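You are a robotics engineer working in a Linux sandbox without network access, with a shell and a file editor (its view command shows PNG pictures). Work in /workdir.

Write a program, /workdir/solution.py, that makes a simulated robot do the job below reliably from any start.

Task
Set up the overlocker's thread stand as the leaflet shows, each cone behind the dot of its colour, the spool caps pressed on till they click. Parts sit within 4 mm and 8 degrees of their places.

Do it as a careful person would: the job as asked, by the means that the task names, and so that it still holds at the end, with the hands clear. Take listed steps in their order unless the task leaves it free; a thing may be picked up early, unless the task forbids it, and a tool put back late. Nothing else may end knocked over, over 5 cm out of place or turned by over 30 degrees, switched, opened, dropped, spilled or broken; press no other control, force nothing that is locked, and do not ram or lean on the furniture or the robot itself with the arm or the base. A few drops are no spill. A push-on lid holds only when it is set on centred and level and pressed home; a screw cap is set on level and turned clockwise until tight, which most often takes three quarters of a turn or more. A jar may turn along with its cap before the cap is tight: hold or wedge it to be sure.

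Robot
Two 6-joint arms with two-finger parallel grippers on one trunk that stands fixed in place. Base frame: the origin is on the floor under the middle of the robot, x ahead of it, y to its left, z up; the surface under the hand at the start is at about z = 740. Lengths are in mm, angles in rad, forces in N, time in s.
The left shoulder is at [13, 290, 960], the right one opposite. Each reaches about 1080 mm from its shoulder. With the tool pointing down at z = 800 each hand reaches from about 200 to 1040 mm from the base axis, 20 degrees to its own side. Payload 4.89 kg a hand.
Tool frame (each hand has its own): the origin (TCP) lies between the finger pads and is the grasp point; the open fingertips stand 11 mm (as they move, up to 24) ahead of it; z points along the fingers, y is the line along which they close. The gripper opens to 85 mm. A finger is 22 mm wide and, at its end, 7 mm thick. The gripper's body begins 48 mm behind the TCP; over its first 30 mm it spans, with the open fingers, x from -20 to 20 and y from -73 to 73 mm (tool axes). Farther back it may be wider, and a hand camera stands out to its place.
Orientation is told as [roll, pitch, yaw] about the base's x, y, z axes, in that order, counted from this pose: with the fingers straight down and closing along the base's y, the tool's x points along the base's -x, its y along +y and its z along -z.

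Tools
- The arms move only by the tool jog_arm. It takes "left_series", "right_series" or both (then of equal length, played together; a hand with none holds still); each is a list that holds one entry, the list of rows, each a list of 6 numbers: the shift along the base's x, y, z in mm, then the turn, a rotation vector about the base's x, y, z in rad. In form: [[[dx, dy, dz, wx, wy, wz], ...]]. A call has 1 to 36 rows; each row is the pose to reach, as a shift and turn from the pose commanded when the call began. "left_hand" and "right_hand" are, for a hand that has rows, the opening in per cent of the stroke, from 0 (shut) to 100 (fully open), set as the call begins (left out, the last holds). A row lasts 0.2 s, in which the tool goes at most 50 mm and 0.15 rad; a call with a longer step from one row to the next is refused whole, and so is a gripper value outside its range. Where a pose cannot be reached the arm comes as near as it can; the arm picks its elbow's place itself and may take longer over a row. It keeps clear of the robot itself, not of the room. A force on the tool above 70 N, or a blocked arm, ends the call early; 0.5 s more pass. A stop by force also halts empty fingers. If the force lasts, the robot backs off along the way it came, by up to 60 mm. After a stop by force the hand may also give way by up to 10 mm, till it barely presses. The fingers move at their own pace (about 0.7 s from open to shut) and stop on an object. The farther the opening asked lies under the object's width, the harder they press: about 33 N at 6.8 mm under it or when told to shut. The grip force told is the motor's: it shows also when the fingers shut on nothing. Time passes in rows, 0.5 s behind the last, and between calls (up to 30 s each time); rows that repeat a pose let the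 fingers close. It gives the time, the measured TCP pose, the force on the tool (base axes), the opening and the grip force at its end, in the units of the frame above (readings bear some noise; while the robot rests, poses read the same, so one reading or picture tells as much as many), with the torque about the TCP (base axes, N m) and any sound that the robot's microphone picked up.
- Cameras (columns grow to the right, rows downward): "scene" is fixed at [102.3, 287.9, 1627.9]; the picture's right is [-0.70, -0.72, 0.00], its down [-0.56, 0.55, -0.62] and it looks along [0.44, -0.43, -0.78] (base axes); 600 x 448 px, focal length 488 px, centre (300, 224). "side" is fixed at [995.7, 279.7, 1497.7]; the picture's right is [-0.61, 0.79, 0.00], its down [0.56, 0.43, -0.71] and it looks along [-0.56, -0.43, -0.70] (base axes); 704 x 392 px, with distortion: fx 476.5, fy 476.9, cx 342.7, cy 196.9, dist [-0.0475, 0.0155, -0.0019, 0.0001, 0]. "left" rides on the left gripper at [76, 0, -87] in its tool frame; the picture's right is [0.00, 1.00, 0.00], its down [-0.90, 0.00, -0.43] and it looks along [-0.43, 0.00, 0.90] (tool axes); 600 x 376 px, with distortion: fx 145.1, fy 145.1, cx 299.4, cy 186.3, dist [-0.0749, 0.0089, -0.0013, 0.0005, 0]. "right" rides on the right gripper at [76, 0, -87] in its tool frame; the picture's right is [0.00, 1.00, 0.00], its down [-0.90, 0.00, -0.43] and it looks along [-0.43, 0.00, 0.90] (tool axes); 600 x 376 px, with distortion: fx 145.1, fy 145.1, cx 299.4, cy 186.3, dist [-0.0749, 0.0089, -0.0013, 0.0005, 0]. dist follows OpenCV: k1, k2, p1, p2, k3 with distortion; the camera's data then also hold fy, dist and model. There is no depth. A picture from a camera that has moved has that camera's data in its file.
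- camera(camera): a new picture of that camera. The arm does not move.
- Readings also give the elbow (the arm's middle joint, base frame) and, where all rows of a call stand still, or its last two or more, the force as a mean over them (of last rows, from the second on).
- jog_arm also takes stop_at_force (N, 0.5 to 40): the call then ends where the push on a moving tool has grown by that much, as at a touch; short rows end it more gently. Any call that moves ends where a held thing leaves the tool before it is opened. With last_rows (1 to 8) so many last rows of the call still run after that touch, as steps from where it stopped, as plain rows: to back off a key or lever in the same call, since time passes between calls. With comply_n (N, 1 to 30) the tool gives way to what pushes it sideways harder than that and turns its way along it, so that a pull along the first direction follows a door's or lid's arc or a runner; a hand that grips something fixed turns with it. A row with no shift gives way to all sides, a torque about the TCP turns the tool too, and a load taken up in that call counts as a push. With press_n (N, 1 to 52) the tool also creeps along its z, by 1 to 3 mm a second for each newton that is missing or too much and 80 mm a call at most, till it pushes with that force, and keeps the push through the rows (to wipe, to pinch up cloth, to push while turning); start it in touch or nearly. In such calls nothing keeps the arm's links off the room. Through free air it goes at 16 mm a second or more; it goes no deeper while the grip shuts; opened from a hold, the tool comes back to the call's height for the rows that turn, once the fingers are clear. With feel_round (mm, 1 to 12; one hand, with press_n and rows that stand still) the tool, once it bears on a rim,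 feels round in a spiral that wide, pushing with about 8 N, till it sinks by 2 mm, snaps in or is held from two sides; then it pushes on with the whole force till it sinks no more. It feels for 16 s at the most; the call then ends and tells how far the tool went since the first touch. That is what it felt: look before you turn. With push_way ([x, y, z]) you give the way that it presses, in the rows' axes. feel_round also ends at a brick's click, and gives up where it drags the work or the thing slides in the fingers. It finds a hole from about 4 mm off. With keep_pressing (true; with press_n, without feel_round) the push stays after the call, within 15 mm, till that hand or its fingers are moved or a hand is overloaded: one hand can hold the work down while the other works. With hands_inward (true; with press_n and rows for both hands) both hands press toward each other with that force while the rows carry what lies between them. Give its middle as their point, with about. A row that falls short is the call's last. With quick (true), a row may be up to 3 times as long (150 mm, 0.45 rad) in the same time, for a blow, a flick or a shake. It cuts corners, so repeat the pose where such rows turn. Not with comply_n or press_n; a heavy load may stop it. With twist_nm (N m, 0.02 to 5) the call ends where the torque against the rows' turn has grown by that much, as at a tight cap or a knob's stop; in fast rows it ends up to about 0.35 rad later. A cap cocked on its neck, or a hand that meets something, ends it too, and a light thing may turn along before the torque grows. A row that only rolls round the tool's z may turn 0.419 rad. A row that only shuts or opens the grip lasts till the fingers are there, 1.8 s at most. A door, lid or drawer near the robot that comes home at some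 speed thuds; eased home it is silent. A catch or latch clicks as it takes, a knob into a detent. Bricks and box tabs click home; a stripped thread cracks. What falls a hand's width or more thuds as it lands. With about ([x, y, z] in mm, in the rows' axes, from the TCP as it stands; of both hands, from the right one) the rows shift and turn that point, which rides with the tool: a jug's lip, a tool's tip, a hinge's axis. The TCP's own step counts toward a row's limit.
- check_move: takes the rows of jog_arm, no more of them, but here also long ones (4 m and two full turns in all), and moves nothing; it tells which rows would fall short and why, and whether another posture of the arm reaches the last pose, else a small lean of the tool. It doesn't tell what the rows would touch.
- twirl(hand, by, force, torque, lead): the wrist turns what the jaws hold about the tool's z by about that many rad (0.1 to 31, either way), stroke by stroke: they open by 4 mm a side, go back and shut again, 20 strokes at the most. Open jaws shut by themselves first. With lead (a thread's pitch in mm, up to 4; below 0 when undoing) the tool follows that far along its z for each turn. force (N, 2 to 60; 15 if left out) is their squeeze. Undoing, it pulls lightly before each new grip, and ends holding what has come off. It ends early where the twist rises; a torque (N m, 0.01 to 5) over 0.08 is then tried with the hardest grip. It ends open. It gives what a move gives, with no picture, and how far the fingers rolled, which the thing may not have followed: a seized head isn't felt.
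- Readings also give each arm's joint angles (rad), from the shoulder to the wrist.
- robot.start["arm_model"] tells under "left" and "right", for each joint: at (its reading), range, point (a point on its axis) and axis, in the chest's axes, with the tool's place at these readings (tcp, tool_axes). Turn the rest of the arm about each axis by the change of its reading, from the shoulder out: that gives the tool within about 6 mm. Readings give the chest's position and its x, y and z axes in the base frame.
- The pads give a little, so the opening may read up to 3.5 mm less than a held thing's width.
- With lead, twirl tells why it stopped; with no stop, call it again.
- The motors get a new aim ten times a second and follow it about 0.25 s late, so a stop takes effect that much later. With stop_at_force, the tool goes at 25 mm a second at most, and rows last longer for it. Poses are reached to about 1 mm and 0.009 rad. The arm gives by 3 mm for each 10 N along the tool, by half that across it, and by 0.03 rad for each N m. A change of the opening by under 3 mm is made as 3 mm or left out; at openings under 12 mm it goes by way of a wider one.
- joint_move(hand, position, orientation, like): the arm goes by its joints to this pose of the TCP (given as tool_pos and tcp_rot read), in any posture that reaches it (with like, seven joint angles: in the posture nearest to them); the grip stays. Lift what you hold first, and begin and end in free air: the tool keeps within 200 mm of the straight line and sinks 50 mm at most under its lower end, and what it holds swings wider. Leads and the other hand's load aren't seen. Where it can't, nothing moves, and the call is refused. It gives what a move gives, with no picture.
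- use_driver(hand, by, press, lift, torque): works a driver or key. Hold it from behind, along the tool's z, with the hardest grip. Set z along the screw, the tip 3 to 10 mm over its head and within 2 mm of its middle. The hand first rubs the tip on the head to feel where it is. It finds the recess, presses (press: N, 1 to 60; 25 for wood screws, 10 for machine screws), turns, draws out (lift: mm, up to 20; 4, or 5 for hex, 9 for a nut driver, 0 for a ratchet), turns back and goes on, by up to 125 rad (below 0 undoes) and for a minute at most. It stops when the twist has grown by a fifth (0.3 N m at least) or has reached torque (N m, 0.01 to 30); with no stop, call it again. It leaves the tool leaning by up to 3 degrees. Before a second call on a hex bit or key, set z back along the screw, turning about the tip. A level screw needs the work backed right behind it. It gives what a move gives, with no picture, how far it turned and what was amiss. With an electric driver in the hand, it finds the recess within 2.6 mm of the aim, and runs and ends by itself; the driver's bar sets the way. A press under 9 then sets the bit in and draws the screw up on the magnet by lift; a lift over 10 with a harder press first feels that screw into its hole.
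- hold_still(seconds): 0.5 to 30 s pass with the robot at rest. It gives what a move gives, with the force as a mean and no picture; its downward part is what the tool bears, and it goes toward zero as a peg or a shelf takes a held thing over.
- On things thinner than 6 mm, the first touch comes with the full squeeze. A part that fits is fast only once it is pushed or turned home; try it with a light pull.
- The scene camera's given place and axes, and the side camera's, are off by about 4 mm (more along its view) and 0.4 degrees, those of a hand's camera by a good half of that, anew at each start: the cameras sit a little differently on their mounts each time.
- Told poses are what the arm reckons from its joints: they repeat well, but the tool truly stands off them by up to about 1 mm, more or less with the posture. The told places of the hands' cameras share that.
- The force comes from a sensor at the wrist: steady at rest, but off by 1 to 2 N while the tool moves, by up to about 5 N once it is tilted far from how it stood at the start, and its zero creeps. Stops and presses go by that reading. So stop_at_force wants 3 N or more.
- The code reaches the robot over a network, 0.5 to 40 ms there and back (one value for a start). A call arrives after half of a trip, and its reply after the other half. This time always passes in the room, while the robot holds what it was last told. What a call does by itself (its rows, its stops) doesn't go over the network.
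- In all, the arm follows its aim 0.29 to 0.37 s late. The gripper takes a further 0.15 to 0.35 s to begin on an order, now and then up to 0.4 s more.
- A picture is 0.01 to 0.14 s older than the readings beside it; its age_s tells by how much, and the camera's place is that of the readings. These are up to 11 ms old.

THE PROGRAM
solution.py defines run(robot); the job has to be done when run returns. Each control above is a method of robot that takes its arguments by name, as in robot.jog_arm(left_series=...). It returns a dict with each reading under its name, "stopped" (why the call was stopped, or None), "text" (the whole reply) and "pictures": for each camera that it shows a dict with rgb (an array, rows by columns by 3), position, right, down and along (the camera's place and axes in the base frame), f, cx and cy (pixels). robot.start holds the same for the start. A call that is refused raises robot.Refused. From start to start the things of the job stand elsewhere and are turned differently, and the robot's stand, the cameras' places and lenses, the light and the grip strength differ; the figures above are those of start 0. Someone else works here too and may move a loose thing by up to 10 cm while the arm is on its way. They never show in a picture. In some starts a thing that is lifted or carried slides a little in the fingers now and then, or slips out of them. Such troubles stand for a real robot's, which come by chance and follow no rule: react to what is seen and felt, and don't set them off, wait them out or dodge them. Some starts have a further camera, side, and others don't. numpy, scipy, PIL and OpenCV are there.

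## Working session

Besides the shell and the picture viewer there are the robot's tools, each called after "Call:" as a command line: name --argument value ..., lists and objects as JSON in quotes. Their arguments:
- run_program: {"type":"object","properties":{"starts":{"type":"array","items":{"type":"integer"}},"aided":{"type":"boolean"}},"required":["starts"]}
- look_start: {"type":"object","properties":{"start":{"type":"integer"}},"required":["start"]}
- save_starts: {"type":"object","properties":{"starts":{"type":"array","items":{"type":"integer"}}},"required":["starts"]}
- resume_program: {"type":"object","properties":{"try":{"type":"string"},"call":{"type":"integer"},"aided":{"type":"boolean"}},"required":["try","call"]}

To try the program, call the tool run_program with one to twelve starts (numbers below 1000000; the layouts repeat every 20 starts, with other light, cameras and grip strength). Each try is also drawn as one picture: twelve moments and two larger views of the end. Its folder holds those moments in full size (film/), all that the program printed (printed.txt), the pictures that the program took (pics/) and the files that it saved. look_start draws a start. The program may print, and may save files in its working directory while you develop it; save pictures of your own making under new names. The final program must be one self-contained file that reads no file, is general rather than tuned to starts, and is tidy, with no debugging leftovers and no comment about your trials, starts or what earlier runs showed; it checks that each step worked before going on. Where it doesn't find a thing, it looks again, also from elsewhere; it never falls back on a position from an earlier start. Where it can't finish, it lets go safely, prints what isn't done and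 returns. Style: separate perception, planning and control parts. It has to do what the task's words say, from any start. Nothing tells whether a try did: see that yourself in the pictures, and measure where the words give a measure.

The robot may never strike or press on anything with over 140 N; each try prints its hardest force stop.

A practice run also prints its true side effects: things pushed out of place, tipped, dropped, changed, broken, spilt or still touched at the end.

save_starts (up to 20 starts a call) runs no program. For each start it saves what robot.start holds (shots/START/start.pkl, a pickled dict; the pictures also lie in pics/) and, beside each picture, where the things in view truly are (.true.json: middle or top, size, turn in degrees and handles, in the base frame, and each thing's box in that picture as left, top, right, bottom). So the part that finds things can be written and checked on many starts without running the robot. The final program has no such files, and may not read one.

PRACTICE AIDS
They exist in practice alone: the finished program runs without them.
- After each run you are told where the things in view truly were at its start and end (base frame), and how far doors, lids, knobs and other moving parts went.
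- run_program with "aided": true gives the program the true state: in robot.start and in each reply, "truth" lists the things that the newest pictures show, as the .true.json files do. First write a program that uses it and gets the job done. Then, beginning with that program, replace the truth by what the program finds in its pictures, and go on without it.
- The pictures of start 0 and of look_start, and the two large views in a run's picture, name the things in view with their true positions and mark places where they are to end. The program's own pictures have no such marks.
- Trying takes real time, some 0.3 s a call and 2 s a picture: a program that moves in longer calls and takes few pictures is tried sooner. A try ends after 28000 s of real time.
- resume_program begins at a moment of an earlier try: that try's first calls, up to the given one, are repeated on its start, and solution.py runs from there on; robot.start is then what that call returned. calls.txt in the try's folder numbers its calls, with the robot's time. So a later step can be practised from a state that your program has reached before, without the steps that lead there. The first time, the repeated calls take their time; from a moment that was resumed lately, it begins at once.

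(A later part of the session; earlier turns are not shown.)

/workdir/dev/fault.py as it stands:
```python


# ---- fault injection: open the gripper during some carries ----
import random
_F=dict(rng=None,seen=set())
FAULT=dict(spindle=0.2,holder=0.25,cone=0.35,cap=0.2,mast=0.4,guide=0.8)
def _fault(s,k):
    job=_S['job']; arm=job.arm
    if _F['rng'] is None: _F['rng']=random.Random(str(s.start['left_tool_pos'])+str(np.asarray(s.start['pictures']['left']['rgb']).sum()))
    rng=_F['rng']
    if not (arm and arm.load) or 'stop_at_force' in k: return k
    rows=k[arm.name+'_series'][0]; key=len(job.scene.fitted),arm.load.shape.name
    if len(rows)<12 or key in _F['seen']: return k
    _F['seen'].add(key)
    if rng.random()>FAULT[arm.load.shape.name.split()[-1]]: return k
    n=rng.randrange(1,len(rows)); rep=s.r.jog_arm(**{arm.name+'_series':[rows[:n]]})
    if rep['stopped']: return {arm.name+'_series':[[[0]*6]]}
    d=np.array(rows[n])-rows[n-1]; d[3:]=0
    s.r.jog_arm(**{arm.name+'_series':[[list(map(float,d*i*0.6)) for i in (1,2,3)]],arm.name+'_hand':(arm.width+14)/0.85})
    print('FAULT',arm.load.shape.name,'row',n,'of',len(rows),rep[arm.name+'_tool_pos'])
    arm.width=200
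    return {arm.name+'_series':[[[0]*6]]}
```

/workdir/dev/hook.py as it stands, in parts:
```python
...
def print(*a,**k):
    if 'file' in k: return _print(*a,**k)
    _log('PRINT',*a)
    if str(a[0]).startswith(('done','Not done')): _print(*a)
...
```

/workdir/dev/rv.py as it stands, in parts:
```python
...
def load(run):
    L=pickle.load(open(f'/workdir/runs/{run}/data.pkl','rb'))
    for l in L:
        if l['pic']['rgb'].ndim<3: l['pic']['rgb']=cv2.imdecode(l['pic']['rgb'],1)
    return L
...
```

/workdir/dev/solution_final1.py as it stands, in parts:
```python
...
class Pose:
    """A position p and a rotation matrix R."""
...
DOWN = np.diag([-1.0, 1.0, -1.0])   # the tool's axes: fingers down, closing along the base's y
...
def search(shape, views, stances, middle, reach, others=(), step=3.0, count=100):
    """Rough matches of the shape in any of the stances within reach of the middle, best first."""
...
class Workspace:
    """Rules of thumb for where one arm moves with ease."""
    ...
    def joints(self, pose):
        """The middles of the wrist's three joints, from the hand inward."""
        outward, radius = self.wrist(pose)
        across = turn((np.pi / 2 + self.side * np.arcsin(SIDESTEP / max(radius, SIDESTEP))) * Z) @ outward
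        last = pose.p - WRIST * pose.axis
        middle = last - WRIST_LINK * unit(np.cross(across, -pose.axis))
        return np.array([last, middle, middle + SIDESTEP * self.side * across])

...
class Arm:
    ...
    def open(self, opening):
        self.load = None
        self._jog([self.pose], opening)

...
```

View /workdir/pics/a.png

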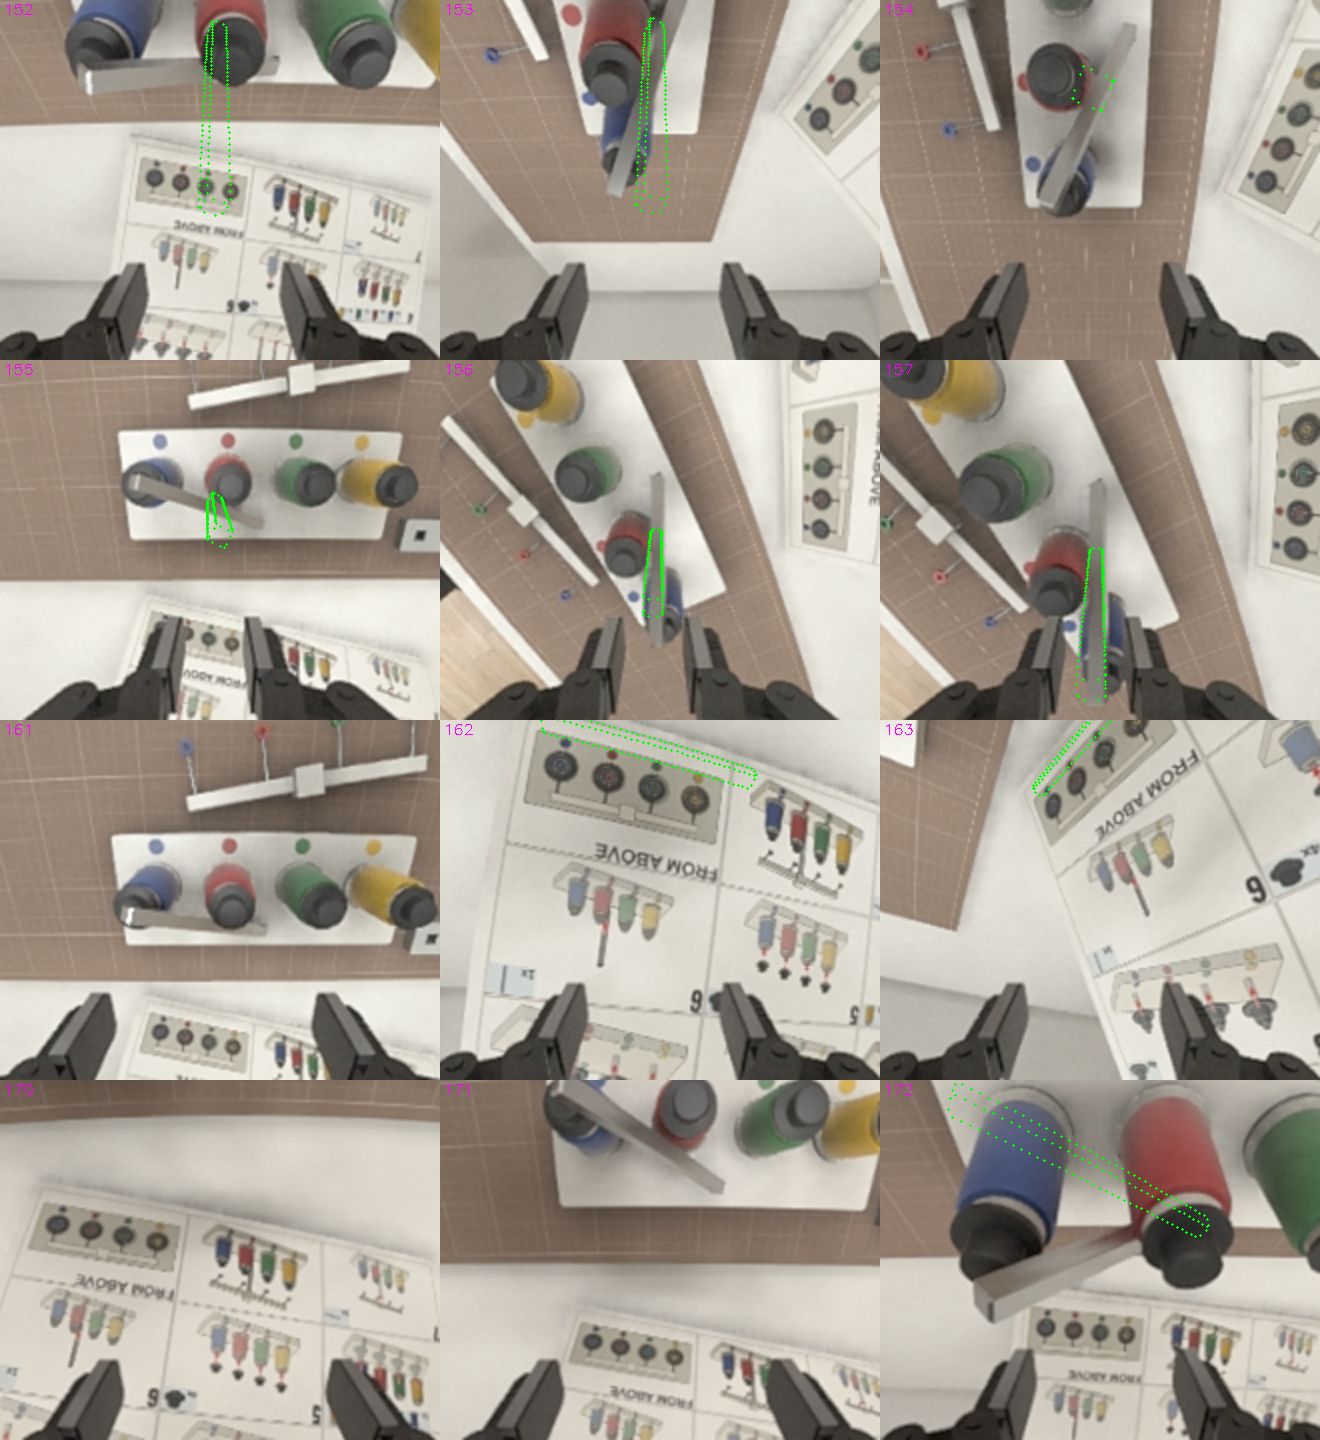

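```bash
cd /workdir
cat > tmp/lat.py <<'E'
exec(open('/workdir/dev/rv.py').read())
st=pickle.load(open('shots/1011/start.pkl','rb'))
W={n[0]:Workspace(np.add(st['arm_model'][n]['point'][0],st['chest position']),s) for n,s in (('right',-1),('left',1))}
R=[];stray=[]
for f in sorted(glob.glob('runs/0[345]*/log.txt')):
    T=open(f).read(); m=re.search(r'stock mat@\[([^\]]+)\]',T)
    if not m: continue
    mx,my=map(float,m.group(1).split()[:2]); lo=hi=0; tl=th=0
    for h,p,r,rest in re.findall(r'jog (\w) \d+ \[([^\]]+)\] \[([^\]]+)\](.*)',T):
        pose=Pose(eval(p),Rotation.from_euler('xyz',eval(r)).as_matrix()@DOWN); y=W[h].joints(pose)[:,1]
        if 'leant' in rest and '059' in f: print('contact: joints y',y,'mat y',my)
        lo,hi=min(lo,y.min()-my),max(hi,y.max()-my)
    R.append((round(lo),round(hi),round(my),f.split('/')[1]))
    for c,e in re.findall(r'examine .*-> [a-z ]+@\[([^\]]+)\] ax\S+ \S+ \S+ s\S+ \(err \[([^\]]+)\]',T):
        if np.linalg.norm(np.array(e.split(),float))<8: stray.append(float(c.split()[1])-my)
print('right',sorted(R)[:14]); print('left',sorted(R,key=lambda r:-r[1])[:6]); print('real strays y-mat',np.sort(stray)[[0,1,2,3,-4,-3,-2,-1]],len(stray))
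print('median right',np.median([r[0] for r in R]))
E
python tmp/lat.py
```

```text
contact: joints y [-630.  -579.7 -693.5] mat y -40.2
contact: joints y [-630.  -579.8 -693.7] mat y -40.2
contact: joints y [-629.1 -579.2 -693.5] mat y -40.2
contact: joints y [-471.9 -434.7 -559. ] mat y -40.2
right [(-654, 541, -40, '059_start917'), (-632, 553, -44, '050_start614'), (-618, 520, 10, '059_start916'), (-600, 504, 60, '030_start415'), (-579, 543, 60, '050_start615'), (-563, 508, 10, '050_start610'), (-554, 527, -44, '030_start414'), (-551, 539, -40, '056_start717'), (-550, 548, -90, '030_start412'), (-547, 535, -40, '034_start511'), (-547, 539, -40, '034_start519'), (-546, 504, 61, '034_start515'), (-546, 535, -40, '056_start711'), (-545, 504, 61, '059_start915')]
left [(-533, 613, 10, '031_start507'), (-503, 610, -40, '036_start424'), (-486, 595, -90, '050_start612'), (-519, 577, -40, '036_start439'), (-487, 575, -90, '050_start613'), (-481, 564, -140, '031_start500')]
real strays y-mat [-107.1  -83.6  -35.9  -16.6   -8.3  228.6  243.9  243.9] 8
median right -516.0
```

View /workdir/runs/059_start917/film/00_0s.png

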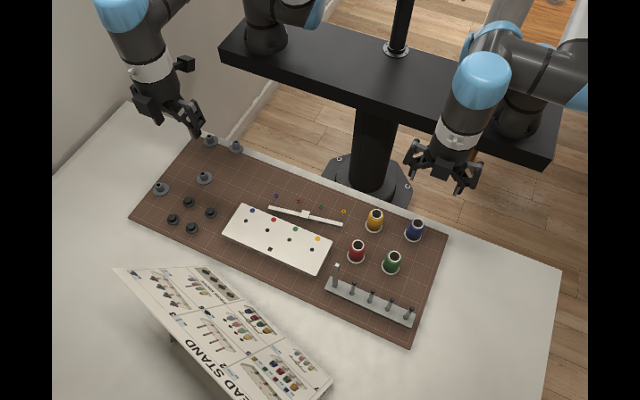

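```bash
cd /workdir; ls; ls src dev; wc -l src/*.py; cat build.sh; diff -r src dev/src_final1
```

```text
build.sh
dev
pics
runs
shots
solution.py
src
start0
summ.py
tmp
dev:
aided1.py
calib.py
cam.py
capcmp.py
capfit.py
cover.py
data.py
drift.py
ed.py
ends.py
excmp.py
exhard.py
exrun.py
exset.pkl
exset.py
fault.py
final.py
hook.py
hunts.py
lean.py
lg.sh
lib0.py
lib1.py
light.py
loads.pkl
loads.py
mounts.pkl
ortho.py
ov.py
plain.py
res.sh
resume.py
resume_held.py
rods.pkl
rods.py
rv.py
scen.py
sheet.py
shove.py
slips.py
solution_final1.py
src_before_arm
src_before_guide
src_before_seat
src_final1
stock.py
strays.pkl
t.py
t2.py
t3.py
unused.py

src:
a_geometry.py
b_view.py
c_scene.py
d_plan.py
e_control.py
f_job.py
   389 src/a_geometry.py
   430 src/b_view.py
   339 src/c_scene.py
   428 src/d_plan.py
   150 src/e_control.py
   628 src/f_job.py
  2364 total
#!/bin/bash
# build.sh [dev|fault|scen]  -> solution.py
cd /workdir; cat src/[a-f]_*.py > solution.py
[ -n "$1" ] && cat dev/hook.py >> solution.py
[ "$1" = fault ] && cat dev/fault.py >> solution.py
[ "$1" = scen ] && cat dev/scen.py >> solution.py
python -c "import ast;ast.parse(open('solution.py').read())" && wc -l solution.py
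diff -r src/b_view.py dev/src_final1/b_view.py
29c29
<     views: tuple = ()       # pictures of it from several sides, while it has not been touched
---
>     examined: bool = False  # seen from several sides, and not touched since
diff -r src/f_job.py dev/src_final1/f_job.py
31,42c31,32
< def steps_for(scene, dots):
<     """The leaflet's steps, each row in an order that seldom lifts one part over another."""
<     def from_right(step):
<         return (scene.base.pose * step.seat).p[1]
< 
<     def from_left(step):
<         return -from_right(step)
< 
<     def nearest_first(step):
<         parts = [part for part in scene.loose if part.shape is step.shape]
<         return min(map(scene.base.distance, parts), default=np.inf)
< 
---
> def steps_for(base, dots):
>     """The leaflet's steps; each row is filled from the end that is far from its parts."""
45,48c35,37
<     layers = [([SPINDLE] * 4, foot, HOLE_DEPTH, from_right),
<               ([HOLDER] * 4, BASE_HEIGHT, top - BASE_HEIGHT, from_left),
<               ([CONES[dot] for dot in dots], BASE_HEIGHT + 4, top - BASE_HEIGHT - 4, nearest_first),
<               ([CAP] * 4, top - 14, 14, from_left)]
---
>     layers = [([SPINDLE] * 4, foot, HOLE_DEPTH, 1), ([HOLDER] * 4, BASE_HEIGHT, top - BASE_HEIGHT, -1),
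>               ([CONES[dot] for dot in dots], BASE_HEIGHT + 4, top - BASE_HEIGHT - 4, 1),
>               ([CAP] * 4, top - 14, 14, -1)]
50c39
<     for shapes, height, entry, order in layers:
---
>     for shapes, height, entry, side in layers:
53c42
<         steps += sorted(below, key=order)
---
>         steps += sorted(below, key=lambda step: side * (base.pose * step.seat).p[1])
175c164
<         self.steps = steps_for(scene, dots)
---
>         self.steps = steps_for(scene.base, dots)
230c219,220
<                 part.pose = foot_toward(part, near).pose if shape is MAST else part.pose
---
>                 part = foot_toward(part, near) if shape is MAST else part
>                 part.examined = True
256c246
<         return Thing(part.shape, part.pose, part.score, (), tuple(views)) if part and part.plausible else None
---
>         return part if part and part.plausible else None
265c255
<         if part.views and part.shape in RODS and abs(part.pose.axis[2]) > 0.95:
---
>         if part.examined and part.shape in RODS and abs(part.pose.axis[2]) > 0.95:
273c263
<         settled = max((self.scene.settle(start, [*part.views, *views], others, self.open_seats(part.shape))
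---
>         settled = max((self.scene.settle(start, views, others, self.open_seats(part.shape))
287c277
<         part.views = ()
---
>         part.examined = False
469d458
<                 part.views = ()     # it may have leant on that neighbour
```

```bash
cd /workdir; cat src/c_scene.py
```

```text
TABLE_LEVEL = 740
SURE, PLAUSIBLE = 0.5, 0.36                 # ratings
LEVEL = (4, 4, 0.7, 0.002, 0.002, 0.05)     # the spread of a thing that stands on a known level
FREE = (5, 5, 4, 0.15, 0.15, 0.1)           # of one that may lean or lie
PIVOTING = (1, 1, 1, 0.05, 0.05, 0.03)      # of one that is held at one point
PERCHED = (1, 1, 3, 0.05, 0.05, 0.02)       # and of one that sits on a rod


def all_round(count):
    return np.arange(count) * 2 * np.pi / count


def best_distinct(candidates, polish, count, threshold):
    """Polishes the leading candidates and keeps the best that are different things."""
    leading = []
    for candidate in candidates:
        if len(leading) < 2 * count + 6 and not any(
                candidate.distance(other) < 8 and angle_between(candidate.pose.axis, other.pose.axis) < 0.3
                for other in leading):
            leading.append(candidate)
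    kept = []
    for thing in best_first(map(polish, leading)):
        if thing.score > threshold and not any(thing.overlaps(other) for other in kept):
            kept.append(thing)
    return kept[:count]


def cut_short(thing, views, others):
    """The match, rated down if it is a lying rod that is only a piece of some longer edge."""
    if thing.shape not in RODS or abs(thing.pose.axis[2]) > 0.9:
        return thing
    along = 0.6 * thing.shape.height * thing.pose.axis
    beyond = rate(thing, views, others, np.array([along, -along])).max()
    return Thing(thing.shape, thing.pose, thing.score - 2 * max(0, beyond - 0.6 * thing.score))


def find_base(view, middle, reach):
    stances = [resting(BASE, 0, yaw, TABLE_LEVEL + MAT_THICKNESS) for yaw in all_round(120)]
    found = best_distinct(search(BASE, [view], stances, middle, reach, step=4),
                          lambda base: refine(base, [view], (5, 5, 5, 0.002, 0.002, 0.05)), 1, SURE)
    return found[0] if found else None


def find_pushed(thing, views, riders):
    """The pose of a base or rack that was pushed along with the things on it, or None."""
    def polish(candidate):
        motion = candidate.pose * thing.pose.inverse()
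        return refine(candidate, views, LEVEL, [Thing(rider.shape, motion * rider.pose) for rider in riders])

    stances = [resting(thing.shape, 0, thing.pose.yaw + swing, thing.pose.p[2])
               for swing in np.arange(-0.8, 0.8, 0.05)]
    found = best_distinct(search(thing.shape, views, stances, thing.pose.p[:2], 160, step=4), polish, 1, SURE)
    return found[0].pose if found else None


def read_dots(base, views):
    """The colours of the base's dots, in the order of its slots."""
    dots = base.pose.apply([ring(3, BASE_HEIGHT, 8)[0] + [DOT_X, y, 0] for y in SLOTS])
    tints = sum(sample(view.tint * (view.clear[..., None] > 0), view.project(dots)).sum(1) for view in views)
    hues = np.arctan2(tints[:, 1], tints[:, 0])
    return max(itertools.permutations(COLOURS),
               key=lambda order: sum(np.cos(hue - HUES[colour][0]) for hue, colour in zip(hues, order)))


def end_for_end(rod):
    return Thing(rod.shape, Pose(rod.top, rod.pose.R @ turn(np.pi * X)), rod.score)


def tip_first(spindle, views, others):
    """A fallen spindle, taken so that its tip is the darker end."""
    shade = []
    for rod in (spindle, end_for_end(spindle)):
        points = rod.pose.apply(line(86 * Z, 94 * Z, 2)[0])
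        levels = np.concatenate([sample(view.level, view.project(points))[view.sees(points, others)]
                                 for view in views])
        shade.append(levels.mean() if len(levels) > 3 else np.nan)
    return end_for_end(spindle) if shade[1] < 0.85 * shade[0] else spindle


def in_hole(rod, foot, wide, views, others):
    """Measures a rod whose foot is in a hole; in a wide one it may lean against the rim."""
    straight = turn_between(rod.pose.axis, Z) @ rod.pose.R
    start = rod.laid(0, foot[2]) if rod.pose.axis[2] > 0.99 else Thing(rod.shape, Pose(foot, straight))
    upright = refine(start, views, LEVEL, others)
    if upright.score > 0.65 or not wide:
        return upright
    poses = [Pose(foot, turn(0.19 * turn(way * Z) @ X) @ straight) for way in all_round(12)]
    leaning = max((refine(Thing(rod.shape, pose), views, PIVOTING, others, pivot=foot, reaches=(5, 3, 2))
                   for pose in poses), key=lambda fit: fit.score)
    clearly = leaning.score > max(upright.score + 0.1, PLAUSIBLE) and leaning.pose.axis[2] < 0.99
    return leaning if clearly else upright


class Scene:
    """What is known to be on the table."""

    def __init__(self, base):
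        self.base, self.mat, self.rack = base, None, None
        self.level = base.pose.p[2]             # the top of the mat
        self.home = base.pose.p.copy()
        self.leaflet_x = self.home[0] + 115     # the leaflet leans back from no nearer than this
        self.loose = []
        self.fitted = []                        # (shape, pose on the base)
        self.phantoms = []                      # matches that turned out to be nothing

    def stand(self, pose=None):
        """The base and the parts fitted on it."""
        pose = pose or self.base.pose
        return [Thing(self.base.shape, pose), *[Thing(shape, pose * seat) for shape, seat in self.fitted]]

    def things(self, but=None):
        return [thing for thing in (*self.stand(), self.rack, *self.loose) if thing not in (None, but)]

    @property
    def table(self):
        return self.level - MAT_THICKNESS

    def levels(self):
        return self.level, self.table, self.level + BASE_HEIGHT

    def ground(self, points):
        """The height of the table, mat, rack or base under each point."""
        heights = np.full(len(points), self.table if self.mat else self.level)
        for thing in filter(None, (self.mat, self.rack, self.base)):
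            over = np.all(np.abs(thing.pose.local(points)[:, :2]) < thing.shape.high[:2], axis=1)
            heights[over] = thing.pose.p[2] + thing.shape.height
        return heights

    def settle(self, thing, views, others, seats=()):
        """Measures a loose thing; it is taken to rest squarely unless it clearly leans on something."""
        shape = thing.shape
        if shape in RODS and thing.pose.axis[2] > 0.96:
            for hole in (*seats, *self.rack_holes()):
                if np.linalg.norm((hole.p - thing.pose.p)[:2]) < 7:
                    return in_hole(thing, hole.p, hole not in seats, views, others)
            if thing.pose.axis[2] > 0.99:
                return refine(thing.laid(0, self.ground(thing.pose.p[None])[0]), views, LEVEL, others)
        free = self.out_of_base(refine(thing, views, FREE, others))
        free.score -= 0.15 * (not self.leans(free, others))
        angle, skin = free.tilt, free.skin()
        rest = min((0, *shape.handling.rests) if shape.handling else (0,), key=lambda rest: abs(rest - angle))
        if abs(rest - angle) > 0.35:
            return free
        levels = [*np.unique(self.ground(skin)), *[seat.p[2] for seat in seats if rest == 0]]
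        level = min(levels, key=lambda z: abs(z - skin[:, 2].min()))
        square = self.out_of_base(refine(free.laid(rest, level), views, LEVEL, others, reaches=(3, 2, 1.5)))
        return square if square.score > free.score - 0.04 else free

    def out_of_base(self, thing):
        """The match shifted out of the base's flank or, if it lies deep within the base, rated down."""
        points = self.base.pose.local(thing.skin())
        sunk = points[np.all(np.abs(points) < BASE.high - 5 * Z, axis=1)]
        if len(sunk) == 0:
            return thing
        ways = np.array([X, -X, Y, -Y])
        depths = np.abs(ways) @ BASE.high - (sunk @ ways.T).min(0)
        if depths.min() > 6:
            return Thing(thing.shape, thing.pose, thing.score - 0.3)
        shift = depths.min() * self.base.pose.R @ ways[depths.argmin()]
        return Thing(thing.shape, thing.pose.shifted(shift), thing.score)

    def leans(self, thing, others):
        """Whether the thing lies across an edge or against another thing, and is not sunk in the ground."""
        skin = thing.skin()[::3]
        heights = skin[:, 2] - self.ground(skin)
        if thing.pose.axis[2] < 0.98 and (heights < -2.5).mean() > 0.08:
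            return False
        if np.ptp(skin[:, 2] - heights) > 5 and heights.min() < 3:
            return True
        return any(other.shape.encloses(other.pose.local(skin - drop * Z)).any()
                   for other in others if other not in (self.base, self.rack) for drop in (0, 3))

    def find(self, shape, views, stances, count, step=3.0):
        """Up to so many things of that shape that are not known yet."""
        others = self.things()
        candidates = search(shape, views, stances, self.home[:2] - [60, 0], (240, 620), others, step)
        return best_distinct(candidates, lambda thing: self.settle(thing, views, others), count,
                             0.42 if shape.round else PLAUSIBLE)

    def standing(self, shape, yaws=(0,)):
        return [resting(shape, 0, yaw, self.level) for yaw in yaws]

    def find_rack(self, views):
        """Finds the rack and the rods in it; tells whether it did."""
        self.rack, self.loose = None, []
        for self.rack in self.find(RACK, views, self.standing(RACK, all_round(90)[:45]), 1, step=4):
            self.loose = self.rods_in_rack(views)
        return self.rack is not None

    def find_mat(self, views):
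        stances = [resting(MAT, 0, yaw, self.table) for yaw in np.arange(-0.2, 0.21, 0.02)]
        fits = [refine(match, views, (4, 4, 0.1, 0.0002, 0.0002, 0.02), self.things())
                for match in search(MAT, views, stances, self.home[:2], 150, step=4, count=6)]
        self.mat = max(fits, key=lambda mat: mat.score)
        self.leaflet_x = self.mat.skin()[:, 0].max() + 20

    def take_stock(self, views):
        """Finds the rack, the mat and the parts that stand on it or half off its edge."""
        self.find_rack(views)
        self.find_mat(views)
        for shape in CONES.values():
            self.loose += self.find(shape, views, self.standing(shape), 1)
        self.loose += self.find(GUIDE, views, self.standing(GUIDE, all_round(120)), 1)
        for shape in (HOLDER, CAP):
            astride = [resting(shape, 0.33, yaw, self.table) for yaw in all_round(4)]
            beside = resting(shape, 0, 0, self.table)
            self.loose += self.find(shape, views, [*self.standing(shape), *astride, beside], 4)

    def rods_in_rack(self, views):
        others = self.things()
        pairs = [[refine(Thing(shape, hole), views, (1, 1, 0.7, 0.002, 0.002, 0.01), others, reaches=(2, 1.5))
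                  for shape in RODS] for hole in self.rack_holes()]
        tallest = max(pairs, key=lambda pair: pair[1].score - pair[0].score)
        return [pair[1] if pair is tallest else pair[0] for pair in pairs]

    def rack_holes(self):
        return [self.rack.pose * Pose((0, y, 0)) for y in RACK_HOLES] if self.rack else []

    def postures(self, shape):
        """The ways in which a part may have come to rest, over the origin."""
        stances = [resting(shape, angle, yaw, level) for angle in (0, *shape.handling.rests)
                   for yaw in all_round(1 if shape.round and angle in (0, np.pi) else int(24 + shape.radius))
                   for level in self.levels()]
        if shape in RODS:
            stances += [resting(shape, np.pi / 2 + slope, yaw, self.level)
                        for slope in (-0.6, -0.4, -0.2, 0.2, 0.4, 0.6) for yaw in all_round(72)]
        if shape is GUIDE:      # it is long enough to stay on top of the row of caps
            top = max(thing.top[2] for thing in self.stand() if thing.shape is not MAST)
            stances += [resting(shape, 0, self.base.pose.yaw + swing, top) for swing in np.arange(-5, 6) / 20]
        return stances

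    def perches(self, seats):
        """Poses in the seats, part way down to them and on top of the stand's rods."""
        tops = [thing.top for thing in self.stand() if thing.shape in RODS]
        return [*seats, *[seat.shifted(height * Z) for seat in seats for height in (12, 24)],
                *[Pose(top - depth * Z, self.base.pose.R) for top in tops for depth in (0, 7)]]

    def behind_cones(self):
        """Poses of a guide that has fallen between the cones and the mast, where it is half hidden."""
        return [self.base.pose * resting(GUIDE, roll, yaw, BASE_HEIGHT).shifted((MAST_X - 16) * X)
                for roll in all_round(12)[:8] for yaw in (0, np.pi)]

    def judge(self, match, views, bare, others, seats):
        """The match settled, and rated by the bare views, which lack the edges of the known things."""
        thing = cut_short(self.settle(match, bare, others, seats), bare, others)
        if thing.shape is CAP and any(np.linalg.norm(thing.pose.p - seat.p) < 8 for seat in seats):
            fit = refine(thing, views, PERCHED, others)     # a cap shares its outline with its cone's rim
            return Thing(CAP, fit.pose, (fit.score + thing.score) / 2)
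        if thing.shape is GUIDE:    # its eyes cannot be hidden inside a cone
            thing.score -= 0.05 * sum(other.shape.contains(other.pose.local(thing.skin())).sum() > 6
                                      for other in others if other.shape.round)
        return thing

    def find_strays(self, shape, views, middle, reach, seats):
        """The best matches for a part that may stand, lie, lean or sit in any of the seats."""
        others = self.things()
        bare = [view.without([self.mat, *others]) for view in views]
        near, far = np.clip([middle[0] - reach[0], middle[0] + reach[0]], *self.mat.pose.p[0] + [-200, 215])
        found = search(shape, bare, self.postures(shape), ((near + far) / 2, middle[1]),
                       ((far - near) / 2, reach[1]), others, count=320)
        if shape in RODS:
            found += [self.settle(Thing(shape, hole), bare, others, seats)
                      for hole in (*seats, *self.rack_holes())]
        else:
            found += [refine(Thing(shape, perch), bare, PERCHED, others) for perch in self.perches(seats)]
        if shape is GUIDE:
            found += [snapped_to(Thing(shape, pose), bare, FREE, others) for pose in self.behind_cones()]

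        def polish(match):
            thing = self.judge(match, views, bare, others, seats)
            thing.score -= 0.15 * sum(map(thing.overlaps, self.phantoms))
            return thing

        return [thing for thing in best_distinct(best_first(found), polish, 4, 0.15)
                if not any(map(thing.overlaps, self.loose))]

    def examine(self, part, views, seats):
        """The part in the posture that close views from several sides agree on best."""
        shape, others = part.shape, self.things(but=part)
        bare = [view.without([self.mat, *others]) for view in views]
        rotations = [part.pose.R, part.pose.R @ turn(np.pi * (Z if shape is GUIDE else X))]
        if shape is GUIDE:
            rotations += [rotation @ turn(roll * Y) for rotation in rotations for roll in all_round(12)[1:]]
        elif shape not in RODS:
            rotations += [turn(yaw * Z) @ turn(angle * Y) for angle in (0, 0.5, *shape.handling.rests)
                          for yaw in all_round(12 if 0 < angle < np.pi else 1)]
        waist = shape.handling.waist * Z
        starts = [Thing(shape, Pose(part.pose.apply(waist) - rotation @ waist, rotation))
                  for rotation in rotations]
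        fits = best_first(refine(start, bare, FREE, others, reaches=(5, 3, 2)) for start in starts)
        fits = best_first(self.judge(fit, views, bare, others, seats) for fit in (part, *fits[:8]))
        best, chance = fits[0], np.random.default_rng(0)
        for _ in range(4):      # a part that leans on something may be in any posture
            if shape in RODS or best.score > 0.6:
                break
            fits = best_first(self.judge(snapped_to(start, bare, FREE, others), views, bare, others, seats)
                              for start in starts)
            best = best_first([best, fits[0]])[0]
            starts = [jolted(fit, chance) for fit in (part, best, *fits[:4]) for _ in range(4)]
        return tip_first(best, bare, others) if shape is SPINDLE and abs(best.pose.axis[2]) < 0.9 else best

    def follow_base(self, views, load=None):
        """Measures the base anew; tells whether it was found about where it was."""
        others = [*self.things()[1:], *filter(None, [load])]
        base = refine(self.base, views, (2, 2, 0.3, 0.001, 0.001, 0.01), others)
        if base.score < PLAUSIBLE or base.distance(self.base) > 4:
            return False
        self.base = base
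        return True

    def find_pushed_base(self, views):
        pose = find_pushed(self.base, views, self.stand()[1:])
        self.base.pose = pose or self.base.pose
        return pose is not None

    def find_pushed_rack(self, views):
        rods = [thing for thing in self.loose
                if any(np.linalg.norm(thing.pose.p - hole.p) < 6 for hole in self.rack_holes())]
        pose = self.rack and find_pushed(self.rack, views, rods)
        if pose:
            motion = pose * self.rack.pose.inverse()
            for thing in (self.rack, *rods):
                thing.pose = motion * thing.pose


def measure_load(view, load, others):
    """The held part as the picture shows it; it may have slid down, which does not show on a rod."""
    shape = load.shape
    slides = np.zeros(1) if shape in RODS else np.arange(-2, shape.height - shape.handling.lowest)
    scores = rate(load, [view], others, -slides[:, None] * Z) - 0.005 * np.abs(slides)
    slid = Thing(shape, load.pose.shifted(-slides[scores.argmax()] * Z))
    closing = view.tool.R[:, 1]
    across = unit(np.cross(closing, Z))
    pitch = 0.005 if angle_between(view.tool.axis, -Z) < 0.5 else 0.03
    fitted = refine(slid, [view], (0.4, 0.15, 1.5, 0.002, pitch, 0.002), others,
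                    np.c_[across, closing, np.cross(across, closing)], view.tool.apply(12 * Z), (3, 2, 1.5))
    return fitted if fitted.score > 0.3 else load
```

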